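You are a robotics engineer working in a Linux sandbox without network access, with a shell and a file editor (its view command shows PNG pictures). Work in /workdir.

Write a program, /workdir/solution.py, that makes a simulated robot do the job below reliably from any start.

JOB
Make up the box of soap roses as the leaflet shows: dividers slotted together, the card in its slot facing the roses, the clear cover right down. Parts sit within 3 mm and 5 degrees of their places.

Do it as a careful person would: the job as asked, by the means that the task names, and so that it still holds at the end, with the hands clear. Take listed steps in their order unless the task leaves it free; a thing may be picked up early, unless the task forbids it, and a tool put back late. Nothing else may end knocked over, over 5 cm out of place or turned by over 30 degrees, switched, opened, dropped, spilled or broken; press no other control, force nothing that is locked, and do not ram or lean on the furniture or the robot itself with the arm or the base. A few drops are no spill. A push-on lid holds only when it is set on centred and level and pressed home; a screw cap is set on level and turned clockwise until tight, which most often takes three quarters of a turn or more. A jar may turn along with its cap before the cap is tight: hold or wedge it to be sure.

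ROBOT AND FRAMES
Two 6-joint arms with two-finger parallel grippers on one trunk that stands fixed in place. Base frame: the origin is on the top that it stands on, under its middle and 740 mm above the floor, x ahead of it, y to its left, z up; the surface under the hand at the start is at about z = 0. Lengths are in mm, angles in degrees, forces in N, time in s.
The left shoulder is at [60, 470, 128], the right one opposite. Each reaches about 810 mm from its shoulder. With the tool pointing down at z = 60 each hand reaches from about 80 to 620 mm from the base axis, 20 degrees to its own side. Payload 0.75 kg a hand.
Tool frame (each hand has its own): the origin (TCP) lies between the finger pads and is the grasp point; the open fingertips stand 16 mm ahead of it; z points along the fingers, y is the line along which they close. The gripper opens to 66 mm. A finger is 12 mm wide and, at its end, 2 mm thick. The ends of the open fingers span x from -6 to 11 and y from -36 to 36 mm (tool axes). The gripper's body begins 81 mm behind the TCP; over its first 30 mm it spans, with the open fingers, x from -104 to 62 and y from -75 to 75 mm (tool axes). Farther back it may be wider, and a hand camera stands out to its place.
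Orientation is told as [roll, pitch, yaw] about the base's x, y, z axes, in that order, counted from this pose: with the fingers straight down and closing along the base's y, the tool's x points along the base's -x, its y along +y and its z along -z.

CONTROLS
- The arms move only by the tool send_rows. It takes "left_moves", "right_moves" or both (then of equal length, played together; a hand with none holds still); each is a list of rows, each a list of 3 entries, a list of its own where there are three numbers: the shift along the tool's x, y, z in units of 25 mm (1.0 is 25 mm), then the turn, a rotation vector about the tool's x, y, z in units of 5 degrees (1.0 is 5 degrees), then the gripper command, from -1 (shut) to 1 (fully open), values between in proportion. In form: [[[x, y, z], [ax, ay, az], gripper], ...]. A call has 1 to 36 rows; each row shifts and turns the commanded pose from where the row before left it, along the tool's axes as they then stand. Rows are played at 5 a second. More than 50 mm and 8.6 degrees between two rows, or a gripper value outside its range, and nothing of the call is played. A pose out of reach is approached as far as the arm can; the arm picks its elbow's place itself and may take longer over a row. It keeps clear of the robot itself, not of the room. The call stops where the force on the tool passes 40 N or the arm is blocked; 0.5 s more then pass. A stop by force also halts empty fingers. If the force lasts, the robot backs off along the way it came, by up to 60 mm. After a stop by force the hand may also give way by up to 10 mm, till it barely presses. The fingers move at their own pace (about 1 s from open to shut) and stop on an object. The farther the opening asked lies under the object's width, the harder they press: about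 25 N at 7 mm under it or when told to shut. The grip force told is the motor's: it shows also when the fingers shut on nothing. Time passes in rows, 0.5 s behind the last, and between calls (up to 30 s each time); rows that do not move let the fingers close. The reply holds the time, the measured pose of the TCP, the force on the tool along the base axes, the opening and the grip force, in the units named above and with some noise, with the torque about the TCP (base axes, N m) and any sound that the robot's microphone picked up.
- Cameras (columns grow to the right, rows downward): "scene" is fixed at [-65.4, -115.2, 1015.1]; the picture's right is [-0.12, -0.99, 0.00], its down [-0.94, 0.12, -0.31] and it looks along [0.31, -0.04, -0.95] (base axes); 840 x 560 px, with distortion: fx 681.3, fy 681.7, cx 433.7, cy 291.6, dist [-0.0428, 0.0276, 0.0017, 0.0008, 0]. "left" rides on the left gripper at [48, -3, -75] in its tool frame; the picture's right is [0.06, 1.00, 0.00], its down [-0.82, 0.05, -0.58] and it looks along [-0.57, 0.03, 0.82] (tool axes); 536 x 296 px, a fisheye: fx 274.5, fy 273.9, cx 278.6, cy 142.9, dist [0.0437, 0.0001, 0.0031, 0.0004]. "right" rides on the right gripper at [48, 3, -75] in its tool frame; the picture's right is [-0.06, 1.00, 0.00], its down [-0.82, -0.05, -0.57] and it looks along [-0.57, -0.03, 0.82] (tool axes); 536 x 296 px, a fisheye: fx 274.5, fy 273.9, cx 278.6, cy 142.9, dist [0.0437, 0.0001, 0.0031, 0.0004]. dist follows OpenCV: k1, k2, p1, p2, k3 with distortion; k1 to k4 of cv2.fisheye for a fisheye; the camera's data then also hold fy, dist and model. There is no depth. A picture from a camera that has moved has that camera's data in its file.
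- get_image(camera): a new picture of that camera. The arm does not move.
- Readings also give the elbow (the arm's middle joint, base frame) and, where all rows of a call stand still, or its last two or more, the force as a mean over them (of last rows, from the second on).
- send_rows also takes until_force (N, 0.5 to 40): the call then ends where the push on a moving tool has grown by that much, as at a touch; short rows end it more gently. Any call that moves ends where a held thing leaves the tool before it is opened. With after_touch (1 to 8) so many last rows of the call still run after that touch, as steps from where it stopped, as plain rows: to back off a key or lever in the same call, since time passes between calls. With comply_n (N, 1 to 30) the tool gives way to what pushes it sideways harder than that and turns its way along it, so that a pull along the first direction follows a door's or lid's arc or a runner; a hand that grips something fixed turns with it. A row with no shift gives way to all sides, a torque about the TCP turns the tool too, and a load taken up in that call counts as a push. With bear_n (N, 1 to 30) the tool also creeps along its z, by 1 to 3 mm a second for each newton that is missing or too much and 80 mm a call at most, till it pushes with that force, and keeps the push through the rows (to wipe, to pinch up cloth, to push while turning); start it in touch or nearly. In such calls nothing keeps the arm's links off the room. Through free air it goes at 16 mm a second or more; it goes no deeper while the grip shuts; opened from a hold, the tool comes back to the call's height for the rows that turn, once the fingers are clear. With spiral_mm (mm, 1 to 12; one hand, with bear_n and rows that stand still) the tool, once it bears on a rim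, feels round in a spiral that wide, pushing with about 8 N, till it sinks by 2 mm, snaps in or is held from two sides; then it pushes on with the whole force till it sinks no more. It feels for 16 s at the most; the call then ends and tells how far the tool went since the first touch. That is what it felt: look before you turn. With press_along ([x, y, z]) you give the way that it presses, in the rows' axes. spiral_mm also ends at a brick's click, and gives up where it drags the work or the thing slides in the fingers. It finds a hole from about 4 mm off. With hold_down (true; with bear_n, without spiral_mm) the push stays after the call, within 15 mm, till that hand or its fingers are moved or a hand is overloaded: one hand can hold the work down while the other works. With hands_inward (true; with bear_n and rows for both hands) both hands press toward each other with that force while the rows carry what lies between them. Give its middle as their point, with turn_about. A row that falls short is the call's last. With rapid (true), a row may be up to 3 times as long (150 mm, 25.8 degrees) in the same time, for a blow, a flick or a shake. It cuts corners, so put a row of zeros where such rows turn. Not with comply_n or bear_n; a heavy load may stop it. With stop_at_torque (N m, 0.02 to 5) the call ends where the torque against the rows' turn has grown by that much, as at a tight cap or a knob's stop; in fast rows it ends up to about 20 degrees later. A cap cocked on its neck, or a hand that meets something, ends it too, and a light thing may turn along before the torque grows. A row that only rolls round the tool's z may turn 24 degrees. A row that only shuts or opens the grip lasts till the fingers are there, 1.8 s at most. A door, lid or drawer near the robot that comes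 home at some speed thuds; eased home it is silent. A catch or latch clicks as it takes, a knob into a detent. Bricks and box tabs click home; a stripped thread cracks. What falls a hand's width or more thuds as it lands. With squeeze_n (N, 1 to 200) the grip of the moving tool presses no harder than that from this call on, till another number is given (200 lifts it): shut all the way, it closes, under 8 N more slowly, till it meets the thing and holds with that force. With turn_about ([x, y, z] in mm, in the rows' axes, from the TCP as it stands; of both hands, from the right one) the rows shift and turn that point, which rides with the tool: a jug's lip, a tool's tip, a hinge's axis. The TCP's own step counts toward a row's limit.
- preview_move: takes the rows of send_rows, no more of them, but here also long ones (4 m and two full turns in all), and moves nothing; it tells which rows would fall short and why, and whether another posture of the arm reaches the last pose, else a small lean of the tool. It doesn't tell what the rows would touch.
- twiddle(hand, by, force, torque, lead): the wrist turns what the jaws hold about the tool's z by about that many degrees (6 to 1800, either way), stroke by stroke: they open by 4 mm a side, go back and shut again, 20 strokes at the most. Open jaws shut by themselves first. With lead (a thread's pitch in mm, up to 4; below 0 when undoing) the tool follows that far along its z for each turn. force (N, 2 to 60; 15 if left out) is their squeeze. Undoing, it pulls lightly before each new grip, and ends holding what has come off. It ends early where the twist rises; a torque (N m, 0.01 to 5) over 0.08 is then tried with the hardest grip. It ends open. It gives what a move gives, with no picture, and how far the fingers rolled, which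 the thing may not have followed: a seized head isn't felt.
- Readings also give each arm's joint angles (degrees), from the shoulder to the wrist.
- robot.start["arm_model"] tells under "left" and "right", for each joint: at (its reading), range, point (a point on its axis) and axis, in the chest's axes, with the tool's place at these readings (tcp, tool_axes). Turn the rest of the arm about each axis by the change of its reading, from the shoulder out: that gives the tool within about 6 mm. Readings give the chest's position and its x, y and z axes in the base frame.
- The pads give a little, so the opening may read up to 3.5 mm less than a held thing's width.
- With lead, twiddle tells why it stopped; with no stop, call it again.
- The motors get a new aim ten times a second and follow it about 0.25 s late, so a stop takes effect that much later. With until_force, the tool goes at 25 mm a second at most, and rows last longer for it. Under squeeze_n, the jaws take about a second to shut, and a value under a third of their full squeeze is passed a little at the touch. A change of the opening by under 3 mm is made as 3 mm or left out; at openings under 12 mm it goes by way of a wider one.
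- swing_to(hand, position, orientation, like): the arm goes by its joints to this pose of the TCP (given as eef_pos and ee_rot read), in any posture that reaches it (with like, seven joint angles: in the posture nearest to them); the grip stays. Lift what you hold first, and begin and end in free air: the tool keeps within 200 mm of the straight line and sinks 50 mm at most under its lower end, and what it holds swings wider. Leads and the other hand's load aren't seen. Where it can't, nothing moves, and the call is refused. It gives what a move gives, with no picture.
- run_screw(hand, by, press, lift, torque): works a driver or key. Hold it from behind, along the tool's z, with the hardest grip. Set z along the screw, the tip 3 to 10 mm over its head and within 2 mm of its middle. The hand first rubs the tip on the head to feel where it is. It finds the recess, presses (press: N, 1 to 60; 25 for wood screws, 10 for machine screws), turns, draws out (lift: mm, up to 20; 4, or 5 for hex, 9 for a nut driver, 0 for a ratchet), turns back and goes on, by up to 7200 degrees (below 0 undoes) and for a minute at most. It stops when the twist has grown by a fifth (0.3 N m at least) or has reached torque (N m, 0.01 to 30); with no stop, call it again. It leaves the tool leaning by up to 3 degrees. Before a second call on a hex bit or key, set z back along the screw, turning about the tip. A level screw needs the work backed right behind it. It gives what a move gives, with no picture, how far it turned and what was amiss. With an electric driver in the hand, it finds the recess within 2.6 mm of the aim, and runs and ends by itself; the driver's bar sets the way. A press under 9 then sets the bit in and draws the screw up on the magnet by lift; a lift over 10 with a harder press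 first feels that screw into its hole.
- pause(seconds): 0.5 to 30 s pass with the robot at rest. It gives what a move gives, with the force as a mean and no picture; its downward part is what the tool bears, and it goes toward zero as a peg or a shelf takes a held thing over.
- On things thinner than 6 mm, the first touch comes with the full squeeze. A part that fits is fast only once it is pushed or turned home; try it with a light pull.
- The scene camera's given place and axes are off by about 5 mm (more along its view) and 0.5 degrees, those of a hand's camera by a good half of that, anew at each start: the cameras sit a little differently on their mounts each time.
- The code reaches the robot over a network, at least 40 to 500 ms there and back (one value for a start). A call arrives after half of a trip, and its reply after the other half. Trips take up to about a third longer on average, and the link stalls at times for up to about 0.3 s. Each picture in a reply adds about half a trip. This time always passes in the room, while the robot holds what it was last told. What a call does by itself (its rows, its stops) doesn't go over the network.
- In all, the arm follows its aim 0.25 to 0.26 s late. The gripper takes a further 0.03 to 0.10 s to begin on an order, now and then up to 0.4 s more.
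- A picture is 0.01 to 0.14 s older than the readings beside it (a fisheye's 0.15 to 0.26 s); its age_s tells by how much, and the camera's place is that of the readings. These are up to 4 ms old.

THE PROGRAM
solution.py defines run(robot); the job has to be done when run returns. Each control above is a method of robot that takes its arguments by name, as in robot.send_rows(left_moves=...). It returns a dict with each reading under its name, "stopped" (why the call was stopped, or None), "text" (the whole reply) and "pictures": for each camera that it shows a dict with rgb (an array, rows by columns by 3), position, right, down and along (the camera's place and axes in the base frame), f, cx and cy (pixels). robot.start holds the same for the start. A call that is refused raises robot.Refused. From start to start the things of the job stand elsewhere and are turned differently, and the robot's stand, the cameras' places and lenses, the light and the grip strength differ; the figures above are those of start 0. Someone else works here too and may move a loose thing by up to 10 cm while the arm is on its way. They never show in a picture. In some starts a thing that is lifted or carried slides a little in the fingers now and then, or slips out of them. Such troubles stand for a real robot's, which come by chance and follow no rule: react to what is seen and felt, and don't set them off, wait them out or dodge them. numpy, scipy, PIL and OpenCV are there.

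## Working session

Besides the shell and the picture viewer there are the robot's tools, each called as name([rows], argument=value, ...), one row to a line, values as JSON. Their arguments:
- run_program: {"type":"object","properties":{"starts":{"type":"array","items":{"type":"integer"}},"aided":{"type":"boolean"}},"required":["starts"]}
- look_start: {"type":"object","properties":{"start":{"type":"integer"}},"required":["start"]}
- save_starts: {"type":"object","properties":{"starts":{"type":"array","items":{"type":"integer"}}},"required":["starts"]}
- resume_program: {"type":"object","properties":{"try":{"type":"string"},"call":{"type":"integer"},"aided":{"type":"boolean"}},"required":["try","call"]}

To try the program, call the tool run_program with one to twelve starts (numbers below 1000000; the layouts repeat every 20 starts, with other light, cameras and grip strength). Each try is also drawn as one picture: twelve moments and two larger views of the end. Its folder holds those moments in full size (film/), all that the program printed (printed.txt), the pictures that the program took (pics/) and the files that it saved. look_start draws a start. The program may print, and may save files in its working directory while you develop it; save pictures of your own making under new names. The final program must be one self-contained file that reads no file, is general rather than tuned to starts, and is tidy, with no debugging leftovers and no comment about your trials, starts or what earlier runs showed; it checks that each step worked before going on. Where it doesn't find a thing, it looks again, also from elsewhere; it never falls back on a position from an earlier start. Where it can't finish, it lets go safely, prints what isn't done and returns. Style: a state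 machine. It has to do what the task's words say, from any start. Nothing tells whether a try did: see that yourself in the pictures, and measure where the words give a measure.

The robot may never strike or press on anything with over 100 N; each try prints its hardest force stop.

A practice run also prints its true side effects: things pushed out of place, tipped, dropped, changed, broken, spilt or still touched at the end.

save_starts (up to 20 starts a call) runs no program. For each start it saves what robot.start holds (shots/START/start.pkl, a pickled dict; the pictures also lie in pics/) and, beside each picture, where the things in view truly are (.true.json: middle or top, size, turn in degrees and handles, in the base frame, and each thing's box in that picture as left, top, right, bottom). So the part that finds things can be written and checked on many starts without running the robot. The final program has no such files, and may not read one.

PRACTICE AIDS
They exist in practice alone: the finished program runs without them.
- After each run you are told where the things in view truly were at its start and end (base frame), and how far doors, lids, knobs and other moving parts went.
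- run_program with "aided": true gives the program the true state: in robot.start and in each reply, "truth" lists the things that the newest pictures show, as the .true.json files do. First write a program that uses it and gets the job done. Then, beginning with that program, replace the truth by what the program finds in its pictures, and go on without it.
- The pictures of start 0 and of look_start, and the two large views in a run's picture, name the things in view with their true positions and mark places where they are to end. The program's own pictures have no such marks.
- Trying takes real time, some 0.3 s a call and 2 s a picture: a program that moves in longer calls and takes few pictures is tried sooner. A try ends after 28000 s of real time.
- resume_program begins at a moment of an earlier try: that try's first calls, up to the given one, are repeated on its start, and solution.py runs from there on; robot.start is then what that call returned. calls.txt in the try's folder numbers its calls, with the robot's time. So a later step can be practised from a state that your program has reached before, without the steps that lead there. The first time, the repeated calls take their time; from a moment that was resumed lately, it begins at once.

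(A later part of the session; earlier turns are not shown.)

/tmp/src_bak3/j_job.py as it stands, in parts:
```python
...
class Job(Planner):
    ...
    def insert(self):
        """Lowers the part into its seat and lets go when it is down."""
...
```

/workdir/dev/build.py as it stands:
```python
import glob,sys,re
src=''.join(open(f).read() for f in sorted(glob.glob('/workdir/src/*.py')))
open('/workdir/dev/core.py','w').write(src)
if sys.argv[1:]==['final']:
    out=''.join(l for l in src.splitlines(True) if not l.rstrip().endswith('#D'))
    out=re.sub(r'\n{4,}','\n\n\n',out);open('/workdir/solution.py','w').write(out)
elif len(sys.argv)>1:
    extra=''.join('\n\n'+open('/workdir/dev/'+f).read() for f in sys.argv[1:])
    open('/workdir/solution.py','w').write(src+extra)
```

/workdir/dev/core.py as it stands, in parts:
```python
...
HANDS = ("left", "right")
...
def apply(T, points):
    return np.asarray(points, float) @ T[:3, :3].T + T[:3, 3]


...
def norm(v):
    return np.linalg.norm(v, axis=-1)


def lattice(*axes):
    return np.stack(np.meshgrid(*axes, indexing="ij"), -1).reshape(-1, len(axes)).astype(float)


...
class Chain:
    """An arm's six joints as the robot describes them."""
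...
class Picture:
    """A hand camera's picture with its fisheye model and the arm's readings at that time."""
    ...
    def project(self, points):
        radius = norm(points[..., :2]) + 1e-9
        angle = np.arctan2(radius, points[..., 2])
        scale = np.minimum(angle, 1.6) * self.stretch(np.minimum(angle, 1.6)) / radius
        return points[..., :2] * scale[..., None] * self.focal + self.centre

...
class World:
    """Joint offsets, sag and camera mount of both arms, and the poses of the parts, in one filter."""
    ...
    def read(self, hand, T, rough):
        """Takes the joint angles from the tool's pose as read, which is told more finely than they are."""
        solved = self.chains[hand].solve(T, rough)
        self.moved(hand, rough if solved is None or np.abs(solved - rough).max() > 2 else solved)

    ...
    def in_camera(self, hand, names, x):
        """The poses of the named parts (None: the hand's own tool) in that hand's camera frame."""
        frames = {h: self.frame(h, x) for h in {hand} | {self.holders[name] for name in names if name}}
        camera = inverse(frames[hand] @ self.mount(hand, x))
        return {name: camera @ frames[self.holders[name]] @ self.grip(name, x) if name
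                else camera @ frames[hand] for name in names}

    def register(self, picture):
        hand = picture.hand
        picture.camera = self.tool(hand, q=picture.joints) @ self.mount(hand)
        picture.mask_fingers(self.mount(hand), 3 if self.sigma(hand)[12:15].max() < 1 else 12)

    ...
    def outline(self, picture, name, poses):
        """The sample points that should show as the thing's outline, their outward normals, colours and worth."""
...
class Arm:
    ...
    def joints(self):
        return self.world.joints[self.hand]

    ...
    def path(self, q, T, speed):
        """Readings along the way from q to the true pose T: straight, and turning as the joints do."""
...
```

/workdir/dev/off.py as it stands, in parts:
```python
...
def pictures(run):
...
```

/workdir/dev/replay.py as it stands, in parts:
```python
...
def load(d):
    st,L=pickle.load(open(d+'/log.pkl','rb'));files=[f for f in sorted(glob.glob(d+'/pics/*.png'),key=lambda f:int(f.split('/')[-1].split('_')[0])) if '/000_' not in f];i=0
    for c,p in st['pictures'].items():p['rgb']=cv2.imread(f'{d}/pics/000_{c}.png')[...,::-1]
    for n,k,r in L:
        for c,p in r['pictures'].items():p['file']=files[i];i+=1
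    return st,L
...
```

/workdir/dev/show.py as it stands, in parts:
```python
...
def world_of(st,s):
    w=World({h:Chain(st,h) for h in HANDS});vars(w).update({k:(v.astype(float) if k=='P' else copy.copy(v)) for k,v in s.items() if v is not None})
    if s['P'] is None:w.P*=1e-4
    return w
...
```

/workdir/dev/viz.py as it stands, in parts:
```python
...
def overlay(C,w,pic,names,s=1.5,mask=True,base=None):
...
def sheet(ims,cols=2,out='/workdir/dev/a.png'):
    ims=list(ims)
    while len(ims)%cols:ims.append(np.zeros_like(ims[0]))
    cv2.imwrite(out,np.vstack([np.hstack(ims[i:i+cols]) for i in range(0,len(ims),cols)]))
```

```bash
cd /workdir; cat src/i_plan.py src/e_search.py; cat dev/rec.py dev/show.py dev/off.py dev/t27.py dev/t18.py
```

```text
# ---------------------------------------------------------------- choosing hands and grips

def pinch(along, height, lean):
    """The tool's pose on a part, with the fingertips at that place."""
    return tool_pose((along, 0, height), 0, lean) @ pose(-FINGER_TIP)


def plate_grips(height, offsets, facings=(0,)):
    return [(abs(along) / 35 + (along > 0) * 0.5 + (lean / 25) ** 2, turn(z=facing) @ pinch(along, height, lean))
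            for along, lean, facing in itertools.product(offsets, (0, 10, 20, 30), facings)]


def middle_grips(height):
    return [((lean / 16) ** 2, pinch(0, height, lean)) for lean in (0, 12, 24)]


@dataclass
class Handling:
    grips: list         # (cost, the tool's pose on the part)
    spins: tuple        # the turns that leave the part looking the same
    width: float        # between the pads
    approach: float     # the opening before it is gripped
    release: float      # the opening that lets it go
    entry: float        # how high above its seat it first meets the box
    squeeze: float = 200

    def holds(self, opening):
        """Whether shut jaws with this opening have the part between them."""
        return 0.7 * self.width - 0.9 < opening < 1.2 * self.width + 3


ROSE = Handling(middle_grips(22), tuple(range(0, 360, 15)), 46, 58, 52, 28, 5)
HANDLING = {
    "long divider": Handling(plate_grips(15.5, (0, -15, -46)), (0, 180), 2, 22, 12, 25.5),
    "short divider": Handling(plate_grips(15.5, (-17, -28, -40, 17)), (0, 180), 2, 22, 12, 28),
    "card": Handling(plate_grips(43, (0,), (0, 180)), (0,), 1, 22, 10, 25.5),
    "pink rose": ROSE,
    "purple rose": ROSE,
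    "cover": Handling(middle_grips(COVER_TOP + 3), (0, 180), 14, 40, 30, 26),
}
HOVER = 40.0
DETOUR = 3.5    # the cost of passing a part from one hand to the other


@dataclass
class Task:
    name: str
    seat: np.ndarray
    hand: str
    grip: np.ndarray
    direct: bool                # else it is passed to the other hand
    end: np.ndarray = None      # the seat, turned the way in which the part goes in


class Planner(Lookout):
    """Works out which hand takes which part to which seat, and with what grip."""

    def stance(self, arm, gap, T, handling, grip, opening):
        """The handiest way to hold a part that stands at T: its cost, and the spin that it takes."""
        options = []
        for spin in handling.spins if norm((T[:3, 3] - arm.chain.shoulder)[:2]) < 760 else ():
            tool = T @ turn(z=spin) @ grip
            cost = self.strain(arm, raised(tool, HOVER))
            if cost < np.inf and (room := gap(tool, opening)) > 0.5:
                options.append((cost + max(0, 7 - room) ** 2 / 7, turn(z=spin)))
        return min(options, key=lambda option: option[0], default=(np.inf, None))

    def costs(self, hand, T, handling, opening, skip):
        arm = self.arms[hand]
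        gap = self.gauge(arm, [*skip, *HANDS], load=False)
        return np.array([self.stance(arm, gap, T, handling, grip, opening)[0] for _, grip in handling.grips])

    def standing(self, name):
        """A part's pose as it is to be gripped: a plate that leans in its clips counts as upright."""
        T = self.world.pose(name)
        if name == "cover":
            return T
        return pose(apply(T, (0, 0, 4)) - (0, 0, 4), (0, 0, heading(T)))

    def approach(self, name):
        """The opening with which the hand comes to a part; there is less room in the tray."""
        handling = HANDLING[KIND[name]]
        return handling.release if self.world.holders[name] == "tray" else handling.approach

    def plan(self, names, seats):
        """The first task of the best pairing of like parts with seats."""
        handling, tray = HANDLING[KIND[names[0]]], self.world.pose("tray")
        own = np.array([cost + self.unrest * self.dice.random() for cost, _ in handling.grips])
        picks = {(hand, name): own + self.costs(hand, self.standing(name), handling, self.approach(name), [name])
                 for hand in HANDS for name in names}
        places = {(hand, i): self.costs(hand, tray @ seat, handling, handling.release, names)
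                  for hand in HANDS for i, seat in enumerate(seats)}

        def best(name, i):
            options = []
            for hand, direct in itertools.product(HANDS, (True, False)):
                rest = places[hand, i] if direct else (own + places[OTHER[hand], i]).min() + DETOUR
                total = picks[hand, name] + rest
                if direct or handling is ROSE:
                    options.append((total.min(), Task(name, seats[i], hand, handling.grips[total.argmin()][1], direct)))
            return min(options, key=lambda option: option[0])

        pairings = ([best(name, i) for i, name in enumerate(order)] for order in itertools.permutations(names))
        pairing = min(pairings, key=lambda tasks: sum(min(cost, 30) for cost, _ in tasks))
        cost, task = min(pairing, key=lambda option: option[0])
        say("plan", cost, task.name, task.seat[:2, 3], task.hand, twist(task.grip @ pose(FINGER_TIP) @ DOWN), task.direct)  #D
        if cost == np.inf:
            raise OutOfReach(f"no hand can bring the {task.name} to its seat")
        return task

    def free_places(self, name):
        """Points of the board, and the room that there is round each for a part."""
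        grid = apply(self.board, lattice(np.arange(-300, 301, 10), np.arange(-220, 11, 10), [8]))
        solids = [(self.world.pose(other), SHAPES[other]) for other in self.world.anchors if other != name]
        room = np.min([shape.distance(apply(inverse(T), grid)) for T, shape in solids + self.clips], 0)
        return grid - (0, 0, 8), room

    def relay_place(self, task):
        """A free place on the board at which both hands can hold a rose."""
        arm = self.arms[task.hand]
        grid, room = self.free_places(task.name)
        reach = np.max([norm((grid - self.arms[hand].chain.shoulder)[:, :2]) for hand in HANDS], 0)
        penalty = np.maximum(0, reach - 530) + 3 * np.maximum(0, 50 - room) + 1e3 * (room < 33)
        gap = self.gauge(arm, load=False)
        for point in grid[np.argsort(penalty)[:min(20, (penalty < 1e3).sum())]]:
            T = pose(point)
            cost, spin = self.stance(arm, gap, T, ROSE, task.grip, ROSE.approach)
            if cost + self.costs(OTHER[task.hand], T, ROSE, ROSE.approach, [task.name]).min() < 6:
                return T @ spin
        raise OutOfReach("there is no free place to pass a rose on")


# ---------------------------------------------------------------- finding things

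def plan_grid(centre, half, step):
    """A square of points on a level plane."""
    u = np.arange(-half, half + step / 2, step)
    return np.stack(np.meshgrid(u, u, [0.0], indexing="ij"), -1)[:, :, 0] + centre


def search_tray(picture, centre, half, empty):
    """The best match for the tray's dark rim: its score and its pose, which may be turned round."""
    step = 3.0
    grid = plan_grid((centre[0], centre[1], BOARD_TOP + RIM - 2), half, step)
    rgb, seen = picture.sample(grid)
    value = rgb.max(2)
    dark = np.clip((0.55 - value / np.percentile(value[seen], 70)) / 0.15, 0, 1) * seen
    dark = dark.astype(np.float32)
    rim = (cv2.dilate(dark, np.ones((3, 3), np.uint8)) - 0.55) * seen
    light = (0.35 - dark) * seen
    patch, best = plan_grid((0, 0, 0), 150, step), (-np.inf, None)
    for yaw in np.arange(0, 180, 3.0):
        local = apply(turn(z=-yaw), patch)
        out = np.maximum(np.abs(local[..., 0]) - 94, np.abs(local[..., 1]) - 66)
        score = 0
        for image, weight, area in ((rim, 2.0, np.abs(out) < 2), (light, 0.7 * empty, (out < -14) & (out > -40)),
                                    (light, 0.7 if empty else 1.0, (out > 16) & (out < 26))):
            score = score + weight * cv2.filter2D(image.astype(np.float32), -1, area / area.sum(),
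                                                  borderType=cv2.BORDER_CONSTANT)
        at = np.unravel_index(score.argmax(), score.shape)
        if score[at] > best[0]:
            best = score[at], pose((*grid[at][:2], BOARD_TOP), (0, 0, yaw))
    return best


class Pattern:
    """Groups of points of a standing thing that have a colour (weight above 0) or lack it."""

    def __init__(self, colour, height, period, groups, faces=()):
        self.colour, self.height, self.period, self.groups = colour, height, period, groups
        self.faces = faces      # of a plate: the sides along its y from which it can be told

    def worth(self, picture, places):
        """How much a picture counts for each place: a plate cannot be told edge-on."""
        sight = unit(picture.camera[:3, 3] - np.c_[places[:, :2], np.full(len(places), BOARD_TOP + self.height)])
        yaws = np.radians(places[:, 2:])
        facing = np.cos(yaws) * sight[:, 1:2] - np.sin(yaws) * sight[:, :1]
        return sum(ramp(side * facing, 0.15, 0.3) for side in self.faces) if self.faces else 1

    def rate(self, pictures, places):
        """For places (x, y, yaw), the evidence from -1 to 1; what is out of sight counts as 0."""
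        cos, sin = np.cos(np.radians(places[:, 2:])), np.sin(np.radians(places[:, 2:]))
        total, worths = 0, [self.worth(picture, places) for picture in pictures]
        for colour, weight, (x, y, z) in ((c, w, p.T) for c, w, p in self.groups):
            points = np.stack(np.broadcast_arrays(places[:, :1] + cos * x - sin * y,
                                                  places[:, 1:2] + sin * x + cos * y, BOARD_TOP + z), -1)
            samples = [picture.sample(points, picture.masks[colour]) for picture in pictures]
            voices = [seen * worth for (_, seen), worth in zip(samples, worths)]
            votes = sum((2 * values - 1) * voice for (values, _), voice in zip(samples, voices))
            total = total + weight * (votes / np.maximum(1, sum(voices))).mean(1)
        return total / sum(abs(weight) for _, weight, _ in self.groups)

    def search(self, pictures, allowed, count=1, apart=35):
        """The best places, as (rating, pose), among those whose middle is allowed."""
        seeds = np.vstack([p.on_plane(np.argwhere((p.masks[self.colour] > 0.6) & p.free)[:, ::-1],
                                      BOARD_TOP + self.height) for p in pictures])
        seeds = np.unique(np.rint(seeds[:, :2] / 5), axis=0) * 5
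        seeds = seeds[allowed(seeds)]
        yaws = np.arange(0, self.period, 6.0)
        seeds = seeds[::len(seeds) * len(yaws) // 30000 + 1]
        places = np.c_[np.repeat(seeds, len(yaws), 0), np.tile(yaws, len(seeds))]
        ratings, found = self.rate(pictures, places) if len(places) else [], []
        while len(places) and len(found) < count + 2:
            best = places[ratings.argmax()]
            for step in (2.0, 0.7):
                near = best + lattice(*[np.arange(-3, 4) * step] * 2, np.arange(-2, 3) * step)
                close = self.rate(pictures, near)
                best = near[close > close.max() - 0.01].mean(0)
            found.append((close.max(), pose((*best[:2], BOARD_TOP), (0, 0, best[2]))))
            far = norm(places[:, :2] - best[:2]) > apart
            places, ratings = places[far], ratings[far]
        return sorted(found, key=lambda hit: -hit[0])[:count]


def divider_pattern(length):
    along, end = np.linspace(-1, 1, 10) * (length / 2 - 5), length / 2
    return Pattern("gold", 17, 180, [
        ("gold", 3, lattice(along, [0], [13, 23])),
        ("gold", 1, lattice([5 - end, end - 5], [0], [7, 15, 23])),
        ("gold", -1, lattice(along[::2], [0], [-9, 38])),
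        ("gold", -1.5, lattice([-end - 6, end + 6, -end - 16, end + 16], [0], [15]))], (-1, 1))


def rose_pattern(colour):
    return Pattern(colour, 26, 1, [(colour, 2, np.r_[circle(17, 26), circle(8, 34, 6)]),
                                   (colour, -1, circle(33, 26))])


PATTERNS = {
    "long divider": divider_pattern(187),
    "short divider": divider_pattern(125),
    "card": Pattern("ink", 23, 360, [
        ("script", 1, lattice([-2, 2], [0], [21, 25])),
        ("script", 1, lattice([-16, -8, 8, 16], [0], [46])),
        ("ink", -1, np.r_[lattice([-28, -14, 14, 28], [0], [16, 24, 33]), lattice([0], [0], [8, 35])]),
        ("white", 2, np.r_[lattice([-30, -14, 14, 30], [0], [16, 25, 34]), lattice([-30, 30], [0], [44, 52])]),
        ("white", -1.5, np.r_[lattice([-44, 44], [0], [10, 28, 46]), lattice([-25, 0, 25], [0], [-9, 68])])], (-1,)),
    "pink rose": rose_pattern("pink"),
    "purple rose": rose_pattern("purple"),
    "cover": Pattern("red", COVER_TOP + 8, 180, [
        ("red", 3, lattice([-90, -75, -60, -45, 45, 60, 75, 90], [0], [COVER_TOP])),
        ("red", 1, lattice([-26, 26], [-9, 9], [COVER_TOP + 10])),
        ("red", -1, lattice([-80, -60, 60, 80], [-14, 14], [COVER_TOP])),
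        ("red", -0.5, lattice([-115, 115], [0], [COVER_TOP + 3]))]),
}
import pickle,traceback,os,time
T0=time.time()
np.set_printoptions(precision=2,suppress=True,linewidth=200)
REC=None
def say(*a,show=None):
    if REC is None:return
    if show and REC.replay:REC.robot.show(len(REC.log),*show)
    if show:REC.snaps.append(('post',len(REC.log),state(show[0],False),[tag(show[1])],show[2][0],None))
    if a!=('',):print(f'[{len(REC.log)}]',*[round(float(v),2) if isinstance(v,(float,np.floating)) else v for v in a],file=REC.out,flush=True)
def state(w,full):return dict(x=w.x.copy(),P=w.P.astype('f4') if full else None,joints=dict(w.joints),anchors=dict(w.anchors),holders=dict(w.holders),fixtures=set(w.fixtures))
def tag(p):return (getattr(p,'call',0),p.hand,p.joints,p.opening)
plain_confirm,plain_picture=Lookout.confirm,Arm.picture
def confirm(s,pictures,name,slack=None,guess=None):
    before=state(s.world,True);r=plain_confirm(s,pictures,name,slack,guess)
    if r is not True:REC.snaps.append(('pre',len(REC.log),before,[tag(p) for p in pictures],name,slack))
    return r
def picture(s):
    p=plain_picture(s);p.call=len(REC.log);return p
Lookout.confirm,Arm.picture=confirm,picture
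def truth(*names):
    T=REC.last.get('truth') or []
    return [(t['name'][:9],t['centre'],t['yaw'],t['tilt']) for t in T if any(n in t['name'] for n in names)]
def in_tray(*names):
    T=REC.last.get('truth') or [];tr=[t for t in T if t['name']=='gift tray']
    if not tr:return None
    U=inverse(pose((*tr[0]['centre'][:2],9),(0,0,tr[0]['yaw'])))
    return [(t['name'][:9],apply(U,t['centre']).round(1).tolist(),float(wrap(t['yaw']-tr[0]['yaw'])),t['tilt']) for t in T if any(n in t['name'] for n in names) and norm(apply(U,t['centre'])[:2])<130]
def off_truth(name,T):
    key=KIND[name].split()[0];C=[t for t in REC.start.get('truth') or [] if key in t['name']]
    return np.round(min((T[:2,3]-t['centre'][:2] for t in C),key=norm)) if C else ''
def report(label,w,name):
    if REC is None:return
    U=inverse(w.pose('tray'))@w.pose(name);c=apply(U,(0,0,{'cover':43.5,'card':29}.get(name,14 if 'div' in name else 20.5)));key=KIND[name].split()[0]
    T=REC.last.get('truth') or [];tr=[t for t in T if t['name']=='gift tray']
    if tr:REC.tray=tr[0]
    out=''
    if getattr(REC,'tray',None):
        V=inverse(pose((*REC.tray['centre'][:2],9),(0,0,REC.tray['yaw'])));C=[t for t in T if key in t['name']]
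        if C:t=min(C,key=lambda t:norm(apply(V,t['centre'])-c));out=f"true {apply(V,t['centre']).round(1)} {wrap(t['yaw']-REC.tray['yaw'],180):.0f} t{t['tilt']}"
    say(label,name,c.round(1),f'{wrap(heading(U),180):.1f} r{np.degrees(U[2,1]):.1f} p{-np.degrees(U[2,0]):.1f}',out,'tray',twist(w.pose('tray'))[[0,1,5]].round(1))
class Recorder:
    def __init__(s,robot):
        global REC
        REC=s;s.robot=robot;s.start=robot.start;s.Refused=robot.Refused;s.log=[];s.snaps=[];s.last=robot.start
        s.replay=type(robot).__name__=='Replay';s.out=None if s.replay else open('debug.txt','w')
    def __getattr__(s,name):
        def call(**kw):
            t=time.time();r=getattr(s.robot,name)(**kw);r['real']=time.time()-t;s.log.append((name,kw,r));s.last=r
            if r.get('stopped'):say('   STOP',r['stopped'])
            for line in r.get('text','').split('\n'):
                if 'sound' in line or 'hear' in line:say('   ',line[:200])
            return r
        return call
    def save(s):
        def slim(r):
            r=dict(r);r['pictures']={c:{k:v for k,v in p.items() if k!='rgb'} for c,p in (r.get('pictures') or {}).items()};return r
        if not s.replay:pickle.dump((slim(s.start),[(n,k,slim(r)) for n,k,r in s.log]),open('log.pkl','wb'));pickle.dump(s.snaps,open('snaps.pkl','wb'))
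real_run=run
def run(robot):
    robot=Recorder(robot)
    try: real_run(robot)
    except Exception:
        if robot.replay:raise
        say(traceback.format_exc());print(traceback.format_exc()[-300:])
    finally: say('real',time.time()-T0,'cpu',time.process_time());robot.save()
"""python dev/show.py RUN [sSCALE] [cCOLS] calls...: overlays from the snapshots of a run (N or N:x:y:w:h)"""
import sys;sys.path.insert(0,'/workdir/dev')
from off import *
def world_of(st,s):
    w=World({h:Chain(st,h) for h in HANDS});vars(w).update({k:(v.astype(float) if k=='P' else copy.copy(v)) for k,v in s.items() if v is not None})
    if s['P'] is None:w.P*=1e-4
    return w
def picture_of(L,t):
    p=L[t[0]-1][2]['pictures'][t[1]];return Picture({**p,'rgb':cv2.imread(p['file'])[...,::-1]},*t[1:])
if __name__=='__main__':
    import pickle;d='/workdir/runs/'+sys.argv[1];a=sys.argv[2:];st,L=load(d);opt={v[0]:float(v[1:]) for v in a if v[0] in 'sc'};sc=opt.get('s',1.4)
    want={int(v.split(':')[0]):[int(u) for u in v.split(':')[1:]] for v in a if v[0].isdigit()};last={};ims={}
    for kind,call,s,tags,name,_ in pickle.load(open(d+'/snaps.pkl','rb')):
        if kind=='post' and call in want:last[call,tags[0][0],name]=s,tags[0]
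    for (call,k,name),(s,t) in last.items():
        w=world_of(st,s);p=picture_of(L,t);w.register(p);ims[call,k,t[1]]=overlay(C,w,p,[name],sc,base=ims.get((call,k,t[1])))
    out=[]
    for (call,k,h),im in ims.items():
        if want[call]:x,y,w,hh=[int(v*sc) for v in want[call]];im=cv2.getRectSubPix(im,(w,hh),(x,y))
        cv2.putText(im,f'{k}{h[0]}',(5,20),0,.7,(0,255,255),2);out.append(im)
    sheet(out,int(opt.get('c',2)))
"""Offline helpers: pictures of a run with the joints of both arms."""
import sys,json;sys.path.insert(0,'/workdir/dev')
import core as C;from core import *;from viz import *;from replay import load
np.set_printoptions(precision=2,suppress=True,linewidth=200)
C.say=lambda *a,**k:None
def pictures(run):
    st,L=load('/workdir/runs/'+run);ch={h:Chain(st,h) for h in HANDS};last=st;out={}
    for i,(n,k,r) in enumerate(L,1):
        if 'left_eef_pos' in r:last=r
        for h,p in r['pictures'].items():
            if h=='scene':continue
            q={g:ch[g].solve(read_pose(last,g),np.array(last[g+'_joint angles'])[Chain.JOINTS]) for g in HANDS}
            pic=Picture({**p,'rgb':cv2.imread(p['file'])[...,::-1]},h,q[h],last[h+'_gripper_width']);pic.all=q;pic.truth=r.get('truth');out[i]=pic
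    return st,ch,out
def true_pose(things,name,k=0):
    t=[t for t in things if name in t['name']][k];return pose((*t['centre'][:2],9),(0,0,t['yaw']))
import sys;sys.path.insert(0,'/workdir/dev')
from show import *
import pickle,time
def job_at(run,call):
    d='/workdir/runs/'+run;st,L=load(d);S=[s for s in pickle.load(open(d+'/snaps.pkl','rb')) if s[1]<=call]
    class R:Refused=KeyError
    r=R();r.start={**st,'pictures':{h:{**st['pictures'][h],'rgb':np.full((296,536,3),100,np.uint8)} for h in HANDS}};j=Job(r);j.world.adopt(world_of(st,S[-1][2]));j.unknown=19
    w0=world_of(st,next(s[2] for s in S if s[4]=='long divider'));T=w0.pose('long divider');T=pose(T[:3,3],(0,0,heading(T)));j.board=T@turn(z=180*(T[0,1]<0))
    for h,a in j.arms.items():
        a.opening=a.jaws=next(r[h+'_gripper_width'] for n,k,r in L[:call][::-1] if h+'_gripper_width' in r)
        def move(*poses,a=a,**k):a.world.joints[a.hand]=a.posture(poses[-1])
        a.move=move
    return j
if __name__=='__main__':
  for call,name in ((158,'long divider'),(588,'cover'),(153,'card')):
    j=job_at('018_start2' if name=='card' else '018_start14',call);w=j.world;watcher=j.arms['left'];T=w.pose('tray')@STEPS[name][1][0];point=apply(T,middle(name)+(0,0,15));way=point-watcher.chain.shoulder
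    yaws=np.degrees(np.arctan2(way[1],way[0]))+np.arange(-70,71,10);print(twist(T),twist(j.board),twist(j.arms['right'].tool@DOWN))
    for least in (30,15):
        try:
            t=time.time();j.aim_camera(watcher,point,300,60,yaws[np.abs(wrap(yaws-heading(T),180))>least],15);print(least,twist(watcher.tool@DOWN),time.time()-t);break
        except OutOfReach as e:print(least,e)
"""re-runs the failed confirms of runs with the present code: python dev/t18.py [show] RUN[:call,call]..."""
import sys;sys.path.insert(0,'/workdir/dev')
from show import *
import pickle
class Fake(Lookout):
    def __init__(s,w):s.world=w
ims=[];args=[a for a in sys.argv[1:] if a!='show']
for a in args:
    run,*calls=a.split(':');calls=[int(c) for c in calls[0].split(',')] if calls else None
    d='/workdir/runs/'+run;st,L=load(d)
    for kind,call,s,tags,name,sl in pickle.load(open(d+'/snaps.pkl','rb')):
        if kind!='pre' or (calls and call not in calls):continue
        w=world_of(st,s);ps=[picture_of(L,t) for t in tags];log=[]
        C.say=lambda *a,**k:log.append(' '.join(map(str,a[2:]))) if a[0]=='confirm' else None
        f=Fake(w);r=f.confirm(ps,name,sl)
        if name!='tray' or r is not None:print(run[9:],call,name,log)
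        if 'show' in sys.argv:
            for t,p in zip(tags,ps):
                w.register(p);im=overlay(C,w,p,[name],1.0);cv2.putText(im,f'{run[9:]}:{t[0]}{t[1][0]} {name} {r}',(5,20),0,.6,(0,255,255),2);ims.append(im)
if ims:sheet(ims,3)
```

```bash
cd /workdir; grep -H mount runs/021_*/debug.txt | cut -c1-140; sed -n 1,60p runs/021_start66/debug.txt | cut -c1-170
```

```text
runs/021_start54/debug.txt:[3] mount right [-0.47  3.29 -3.38 -0.18  0.05 -0.  ]
runs/021_start54/debug.txt:[18] mount left [ 0.06  3.8  -6.88  0.1   0.22  0.08]
runs/021_start61/debug.txt:[3] mount right [ 0.79 -0.24  1.97  0.02  0.07  0.15]
runs/021_start61/debug.txt:[18] mount left [ 1.11  0.7   1.31 -0.09  0.48 -0.09]
runs/021_start62/debug.txt:[3] mount right [ 1.52  0.11 -5.15 -0.03 -0.2   0.13]
runs/021_start62/debug.txt:[18] mount left [-2.44  0.5   1.82 -0.2   0.38 -0.14]
runs/021_start64/debug.txt:[3] mount right [ 3.    1.86 -6.19 -0.07 -0.24  0.1 ]
runs/021_start64/debug.txt:[18] mount left [-1.62  2.08 -6.24 -0.18  0.21  0.31]
runs/021_start66/debug.txt:[3] mount right [ 4.95 -3.79 12.12 -0.06  0.05  0.08]
runs/021_start66/debug.txt:[18] mount left [-1.92  0.85  0.49  0.08 -0.04 -0.11]
runs/021_start69/debug.txt:[3] mount right [-0.61 -1.47 -2.88  0.01 -0.12 -0.02]
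runs/021_start69/debug.txt:[18] mount left [ 2.63 -1.36  5.62  0.03  0.18  0.13]
runs/021_start71/debug.txt:[3] mount right [-1.19 -1.69 -0.81  0.03  0.02  0.13]
runs/021_start71/debug.txt:[18] mount left [ 1.61 -2.06 -0.35  0.13  0.08  0.22]
runs/021_start74/debug.txt:[3] mount right [-3.69  1.9  -0.82 -0.09 -0.06 -0.08]
runs/021_start74/debug.txt:[18] mount left [-3.48  3.63 -2.62 -0.11  0.08 -0.16]
runs/021_start75/debug.txt:[3] mount right [ 2.11 -2.85 -4.77  0.08 -0.01  0.5 ]
runs/021_start75/debug.txt:[18] mount left [ 1.84  3.34  4.78 -0.    0.2   0.03]
runs/021_start76/debug.txt:[3] mount right [ 2.97  3.37  0.6  -0.02 -0.07  0.06]
runs/021_start76/debug.txt:[18] mount left [ 2.32  2.71  0.21 -0.09  0.23  0.17]
runs/021_start78/debug.txt:[3] mount right [-1.79  1.49 -0.24 -0.05 -0.12  0.19]
runs/021_start78/debug.txt:[18] mount left [-1.76  2.53 -0.71  0.17  0.27  0.25]
runs/021_start79/debug.txt:[3] mount right [ 4.02  2.5  -1.18 -0.1  -0.05  0.28]
runs/021_start79/debug.txt:[18] mount left [ 3.27  1.47 -0.14 -0.05  0.04 -0.16]
[0] == search
[3] mount right [ 4.95 -3.79 12.12 -0.06  0.05  0.08]
[3] tray search 0.99 [ 291. -166.   90.]
[5] tray search 1.06 [ 294. -166.   90.]
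[7] tray 614/651 272/293 342/358 | [464/647 262/287 202/360] [ 306.19 -170.65  -92.88]
[9] confirm tray True 341/369 164/185 177/184
[11] confirm tray True 198/211 92/100 106/111
[13] confirm tray True 118/127 50/53 68/74
[15] confirm tray True 166/172 75/76 91/96
[18] mount left [-1.92  0.85  0.49  0.08 -0.04 -0.11]
[18] tray search 1.08 [ 282.55 -144.44   90.  ]
[18] confirm tray True 252/259 112/114 140/145
[20] confirm tray True 306/311 122/122 184/189
[22] confirm tray True 111/113 33/33 78/80
[24] confirm tray True 165/169 53/56 112/113
[24] search cover 0.92 [ 262.  -395.7   98. ] [1. 1.]
[24] search long divider 0.92 [ 449.1 -171.3   87.6] [ 1. -2.]
[24] search short divider 1 0.98 [404.63 -19.28  -1.14] [-0. -0.]
[24] search short divider 2 0.95 [408.4  32.3  -1.4] [2. 1.]
[24] search card 0.97 [ 441.07 -384.13  -92.58] [-3. -0.]
[24] search pink rose 1 1.0 [254.57 123.6   -0.39] [ 3. -0.]
[24] search pink rose 2 0.96 [250.66 -16.43   0.63] [ 1. -0.]
[24] search pink rose 3 0.96 [460.64 119.27  -3.55] [ 4. -2.]
[24] search purple rose 1 1.0 [326.27 123.02  -0.6 ] [4. 0.]
[24] search purple rose 2 0.99 [248.86  54.41   0.23] [-2.  0.]
[24] search purple rose 3 0.99 [392.98 122.1   -0.04] [3. 0.]
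[27] confirm long divider True 104/121 17/19 87/102
[27] == choose
[27] plan 0.32 long divider [ 0. -3.] right [ 0.   0.  15.5  0.   0.   0. ] True
[27] == pick
[29] confirm long divider True 108/121 17/19 91/102
[31] confirm long divider True 126/126 3/3 123/123
[31] before grip long divider [ -1.7 148.8  14. ] -0.3 r-0.8 p0.0 true [ -0.6 147.   14. ] 0 t0 tray [ 300.7 -167.5  -91.3]
[33] down 9 [-1.4 -0.4 -3.8]
[34] down 0 [-0.7 -0.1  1.4]
[34] at grip [-0.73 -0.07  1.36 -0.17  0.03 -0.02]
[35] shut 1.0 [ 1.13 -1.85  0.17 -0.17  0.13 -0.12]
[37] confirm long divider False 1/34 0/1 1/33
[37] lifted long divider [ -1.  150.4  31.9] -0.1 r0.8 p0.3 true [  2.4 148.1  32. ] 0 t1 tray [ 300.7 -167.5  -91.3]
[37] == carry
[42] confirm tray True 285/311 112/116 173/195
[42] confirm long divider True 99/137 7/11 92/126
[42] sight long divider [-7.9 -7.5 73.7] 0.5 r2.3 p1.2 true [-5.9 -6.1 73. ] 0 t1 tray [ 302.1 -168.9  -91. ]
[42] == line_up
[45] confirm tray True 267/291 101/105 166/186
[45] confirm long divider True 99/137 7/11 92/126
[45] sight long divider [-1.7 -3.3 59.3] 0.2 r0.2 p-0.0 true [ 1. -2. 58.] 0 t2 tray [ 302.3 -169.1  -91.1]
[46] down 28.5 [ 0.6 -0.8 -0. ]
[47] == slide_in
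[48] down 23.5 [ 0.6 -0.1  1.4]
[49] down 18.6 [-0.2  1.   2. ]
[50] down 13.7 [-0.5 -0.1  0.9]
[51] confirm tray True 193/201 84/84 109/117
[51] confirm long divider True 81/81 4/4 77/77
[51] sight long divider [-1.6 -3.5 39.2] 0.3 r-0.6 p-1.5 true [ 0. -2. 38.] 0 t3 tray [ 302.2 -170.6  -91. ]
[52] down 8.8 [-1.1 -0.4 -3. ]
[53] down 3.9 [-0.1 -0.6 -0.1]
[54] down -1 [ 1.  -0.5  2.3]
[55] down -3.5 [ 1.2 -0.1  3.7]
[57] confirm tray True 261/286 96/103 165/183
```

```bash
cd /workdir; cat > /tmp/m.py <<'E'
import sys,pickle;sys.path.insert(0,'/workdir/dev')
from show import *
for run in sys.argv[1:]:
    d='/workdir/runs/'+run;st,L=load(d);S=pickle.load(open(d+'/snaps.pkl','rb'));last={}
    for kind,call,s,tags,name,_ in S:
        if kind!='post':continue
        w=world_of(st,s);h=tags[0][1];m=w.x[w.slots[h][12:18]]
        if h not in last or np.abs(m-last[h]).max()>0.15:print(run,call,h,name,m);last[h]=m
E
export OMP_NUM_THREADS=1; python dev/build.py; python /tmp/m.py 021_start66 021_start64
```

```text
021_start66 7 right tray [ 4.92 -3.96 12.19 -0.18  0.06  0.08]
021_start66 18 left tray [-1.92  0.85  0.49  0.08 -0.04 -0.11]
021_start66 63 right long divider [ 4.75 -3.99 12.28 -0.1   0.13 -0.03]
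021_start66 84 left tray [-1.88  1.    0.46  0.18 -0.07 -0.12]
021_start66 102 right tray [ 4.58 -4.05 12.29 -0.11  0.22 -0.08]
021_start66 186 right tray [ 4.43 -4.12 12.31 -0.12  0.3  -0.13]
021_start64 7 right tray [ 3.1   1.83 -6.19 -0.1  -0.29  0.11]
021_start64 18 left tray [-1.61  2.08 -6.25 -0.18  0.21  0.31]
```

```bash
cd /workdir; cat dev/viz.py; ls runs/021_start66/pics | head; cat > /tmp/m2.py <<'E'
import sys,pickle;sys.path.insert(0,'/workdir/dev')
from show import *
run=sys.argv[1];h=sys.argv[2]
st,ch,P=pictures(run)
p=next(p for p in P.values() if p.hand==h)
print(st['pictures'][h].keys(),p.opening,st[h+'_gripper_width'])
w=World(ch)
shifts = lattice(*[np.arange(-half, half + 0.1, 0.6) for half in (15, 12, 24)])
poses=w.in_camera(h,[None],w.x)
points,normals,*_=w.outline(p,None,poses)
sc=[]
logs = np.log(cv2.GaussianBlur(p.rgb[..., 0], (0, 0), 1) + 10)
for s in np.array_split(shifts,20):
    pixels = p.project(apply(poses[None], points) - s[:, None]).astype(np.float32)
    outer, inner = (cv2.remap(logs, pixels + np.float32(side * normals), None, cv2.INTER_LINEAR,borderMode=cv2.BORDER_REPLICATE) for side in (2, -2))
    sc.append(np.clip(outer - inner, -0.5, 0.5).sum(1))
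sc=np.concatenate(sc);s=shifts;ims=[]
for k in range(4):
    i=sc.argmax();print(s[i],sc[i],len(points))
    w.x[w.slots[h][12:15]]=s[i];w.register(p);ims.append(overlay(C,w,p,[None],1.7))
    far=norm(s-s[i])>3;s,sc=s[far],sc[far]
sheet(ims,2)
E
export OMP_NUM_THREADS=1; python /tmp/m2.py 021_start66 right
```

```text
import numpy as np,cv2
def overlay(C,w,pic,names,s=1.5,mask=True,base=None):
    im=base if base is not None else cv2.resize(np.ascontiguousarray(pic.rgb[...,::-1]).astype(np.uint8),None,fx=s,fy=s,interpolation=cv2.INTER_CUBIC)
    w.joints[pic.hand]=pic.joints
    poses=w.in_camera(pic.hand,[None]+list(w.anchors),w.x)
    if mask:
        cs,_=cv2.findContours(cv2.resize((~pic.free).astype(np.uint8),None,fx=s,fy=s,interpolation=cv2.INTER_NEAREST),cv2.RETR_LIST,cv2.CHAIN_APPROX_NONE);cv2.drawContours(im,cs,-1,(160,90,0),1)
    for n in list(names)+sorted(getattr(w,'fixtures',()) if 'tray' in names else ()):
        P,N,K=w.outline(pic,n,poses)[:3]
        if not len(P):continue
        uv=pic.project(C.apply(poses[n],P));col=C.SHAPES[n].colour if n else 'dark'
        good=np.zeros(len(P),bool)
        for col in set(K):
            o,g=pic.find_edges(col,uv[K==col],N[K==col],np.full((K==col).sum(),2.5));good[K==col]=(abs(o)<1)&(g>C.LEAST_STEP[col])
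        for p,ok in zip(uv,good):
            cv2.circle(im,tuple(((p+.5)*s-.5).round().astype(int)),1,(0,255,0) if ok else (0,0,255),-1)
    return im
def sheet(ims,cols=2,out='/workdir/dev/a.png'):
    ims=list(ims)
    while len(ims)%cols:ims.append(np.zeros_like(ims[0]))
    cv2.imwrite(out,np.vstack([np.hstack(ims[i:i+cols]) for i in range(0,len(ims),cols)]))
000_left.json
000_left.png
000_right.json
000_right.png
000_scene.json
000_scene.png
004_right.json
004_right.png
006_right.json
006_right.png
dict_keys(['position', 'right', 'down', 'along', 'f', 'cx', 'cy', 'fy', 'dist', 'model', 'age_s', 'rgb']) 65.9 65.9
[ 4.8 -3.6 12. ] 24.674925 87
[ 2.4 -0.   1.8] 22.268002 87
[ 2.4  1.2 -1.2] 19.943657 87
[ 4.8 -2.4  9. ] 19.917511 87
```

View /workdir/dev/a.png

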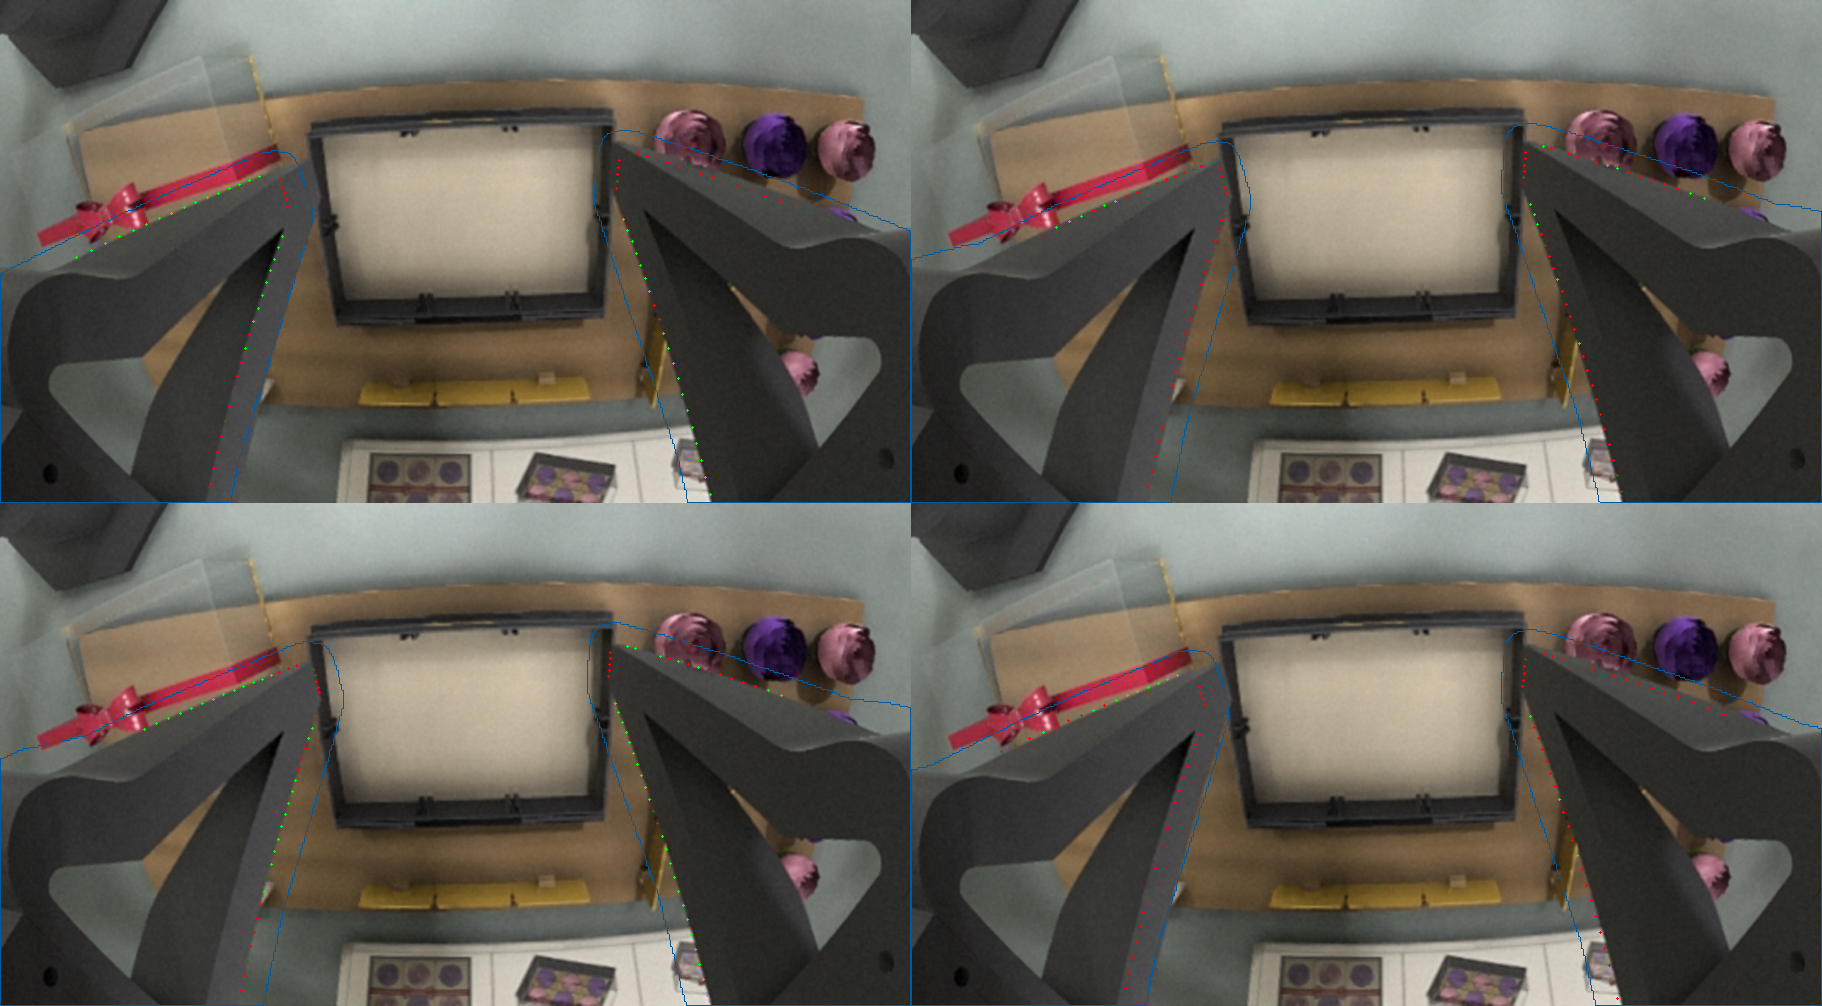

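```bash
cd /workdir; cat > dev/t40.py <<'E'
"""mount search scores: margins of the right optimum over the best wrong one"""
import sys,pickle,glob,os;sys.path.insert(0,'/workdir/dev')
from show import *
cache='/tmp/mount_sets.pkl'
if not os.path.exists(cache):
    sets={}
    for d in sorted(glob.glob('runs/0[12]*_start*')):
        if not os.path.exists(d+'/snaps.pkl') or not os.path.exists(d+'/log.pkl'):continue
        run=os.path.basename(d)
        try:
            st,L=load(d);S=pickle.load(open(d+'/snaps.pkl','rb'));w=world_of(st,S[-1][2])
        except Exception as e:continue
        for h in HANDS:
            ps=[];last=st
            for n,k,r in L:
                if 'left_eef_pos' in r:last=r
                if h in r['pictures'] and last[h+'_gripper_width']>64:ps.append((r['pictures'][h],last[h+'_gripper_width']))
            sets[run.split('_')[1],h]=(st,[({**st['pictures'][h],'file':f'{d}/pics/000_{h}.png'},st[h+'_gripper_width'])]+ps[:5],w.x[w.slots[h][12:18]].copy())
    sets['start66','right'][2][:3]=(2.4,1.2,-1.2)
    pickle.dump(sets,open(cache,'wb'))
sets=pickle.load(open(cache,'rb'))
shifts = lattice(*[np.arange(-half, half + 0.1, 0.6) for half in (7.8, 6.6, 12.6)])
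def variants(p):
    b=cv2.GaussianBlur(p.rgb,(0,0),1);red=b[...,0]
    chroma=(b.max(2)-b.min(2))/p.level
    return {'log':[(np.log(red+10),.5)],'lin':[(red/p.level,.3)],'lin.2':[(red/p.level,.2)],'lin+chr':[(red/p.level,.3),(chroma,.2)],'sum':[(red/p.level+chroma,.5)],'sum.35':[(red/p.level+chroma,.35)],
      'floor':[(np.log(np.maximum(red/p.level+chroma,.45)),.4)]}
res=collections.defaultdict(list)
for (run,h),(st,ps,ref) in sets.items():
    w=World({g:Chain(st,g) for g in HANDS});poses=w.in_camera(h,[None],w.x);tot=collections.defaultdict(float)
    for data,op in ps[:2]:
        p=Picture({**data,'rgb':cv2.imread(data['file'])[...,::-1]},h,w.joints[h],op)
        points,normals,*_=w.outline(p,None,poses)
        pixels=p.project(apply(poses[None],points)-shifts[:,None]).astype(np.float32)
        for k,v in variants(p).items():
            for im,c in v:
                o,i=(cv2.remap(im.astype('f4'),pixels+np.float32(s*normals),None,cv2.INTER_LINEAR,borderMode=cv2.BORDER_REPLICATE) for s in (2,-2))
                tot[k]=tot[k]+np.clip(o-i,-c,c).sum(1)
    d=norm((shifts-ref[:3])/(1,1,2))
    for k,s in tot.items():res[k].append((s[d>2.2].max()/s[d<1.1].max(),d[s.argmax()],run,h))
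for k,v in res.items():
    v.sort(reverse=True);print(k,len(v),'median',round(float(np.median([x[0] for x in v])),2),'worst d',round(max(x[1] for x in v),1),[(round(float(a),2),r[5:],h[0]) for a,b,r,h in v[:6]])
R=np.array([v[2] for v in sets.values()]);print(R.std(0),np.abs(R).max(0))
E
export OMP_NUM_THREADS=1; time python dev/t40.py
```

```text
log 76 median 0.84 worst d 8.5 [(1.08, '66', 'r'), (1.01, '4', 'l'), (0.99, '9', 'l'), (0.95, '62', 'r'), (0.95, '66', 'l'), (0.9, '61', 'l')]
lin 76 median 0.83 worst d 1.8 [(1.01, '4', 'l'), (1.0, '66', 'r'), (0.94, '19', 'l'), (0.93, '9', 'l'), (0.91, '66', 'l'), (0.91, '11', 'r')]
lin.2 76 median 0.89 worst d 7.2 [(1.05, '66', 'r'), (1.05, '4', 'l'), (1.01, '9', 'l'), (0.98, '66', 'l'), (0.97, '19', 'l'), (0.96, '11', 'r')]
lin+chr 76 median 0.82 worst d 1.4 [(0.93, '4', 'l'), (0.92, '19', 'l'), (0.9, '20', 'r'), (0.89, '28', 'l'), (0.89, '54', 'r'), (0.88, '62', 'r')]
sum 76 median 0.8 worst d 1.4 [(0.91, '4', 'l'), (0.9, '20', 'r'), (0.89, '19', 'l'), (0.88, '14', 'r'), (0.88, '15', 'r'), (0.88, '4', 'r')]
sum.35 76 median 0.86 worst d 1.4 [(0.95, '19', 'l'), (0.95, '4', 'l'), (0.95, '14', 'r'), (0.94, '64', 'r'), (0.94, '36', 'r'), (0.94, '15', 'r')]
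floor 76 median 0.87 worst d 1.6 [(0.97, '4', 'l'), (0.97, '19', 'l'), (0.94, '79', 'r'), (0.94, '62', 'r'), (0.93, '36', 'r'), (0.93, '11', 'r')]
[2.05 1.78 3.51 0.17 0.25 0.18] [3.98 4.22 7.96 0.51 0.67 0.54]
real	0m49.843s
user	0m56.003s
sys	0m3.872s
```

```bash
cd /workdir; python - <<'E'
import re
s=open('dev/t40.py').read()
s=re.sub(r"    return \{'log'.*?\]\}\n","    return {'log':[(np.log(red+10),.5)],'sum.5':[(red/p.level+chroma,.5)],'sum.8':[(red/p.level+chroma,.8)],'sum2':[(red/p.level+chroma,2)],'2chr':[(red/p.level+2*chroma,.8)],'rb':[((2*b.max(2)-b.min(2))/p.level,.6)],'r-b':[((2*b[...,0]-b[...,2])/p.level,.6)]}\n",s,flags=re.S)
s=s.replace("s[d>2.2]","s[d>3.5]")
open('dev/t40.py','w').write(s)
E
export OMP_NUM_THREADS=1; time python dev/t40.py
```

```text
log 76 median 0.76 worst d 8.5 [(1.08, '66', 'r'), (0.99, '9', 'l'), (0.98, '4', 'l'), (0.95, '66', 'l'), (0.9, '61', 'l'), (0.88, '9', 'r')]
sum.5 76 median 0.7 worst d 1.4 [(0.91, '4', 'l'), (0.81, '9', 'l'), (0.8, '2', 'r'), (0.79, '28', 'l'), (0.79, '66', 'r'), (0.78, '23', 'r')]
sum.8 76 median 0.69 worst d 1.2 [(0.91, '4', 'l'), (0.8, '66', 'r'), (0.8, '2', 'r'), (0.8, '23', 'r'), (0.79, '33', 'r'), (0.78, '28', 'l')]
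sum2 76 median 0.7 worst d 1.2 [(0.91, '4', 'l'), (0.83, '66', 'r'), (0.81, '2', 'r'), (0.8, '23', 'r'), (0.79, '36', 'r'), (0.78, '33', 'r')]
2chr 76 median 0.7 worst d 1.4 [(0.88, '4', 'l'), (0.8, '28', 'l'), (0.8, '23', 'r'), (0.79, '2', 'r'), (0.78, '33', 'r'), (0.76, '66', 'r')]
rb 76 median 0.69 worst d 1.4 [(0.92, '4', 'l'), (0.8, '2', 'r'), (0.79, '9', 'l'), (0.78, '23', 'r'), (0.78, '66', 'r'), (0.77, '61', 'l')]
r-b 76 median 0.69 worst d 1.4 [(0.92, '4', 'l'), (0.84, '28', 'l'), (0.8, '2', 'r'), (0.79, '23', 'r'), (0.79, '66', 'r'), (0.77, '9', 'l')]
[2.05 1.78 3.51 0.17 0.25 0.18] [3.98 4.22 7.96 0.51 0.67 0.54]
real	0m47.285s
user	0m52.424s
sys	0m3.868s
```

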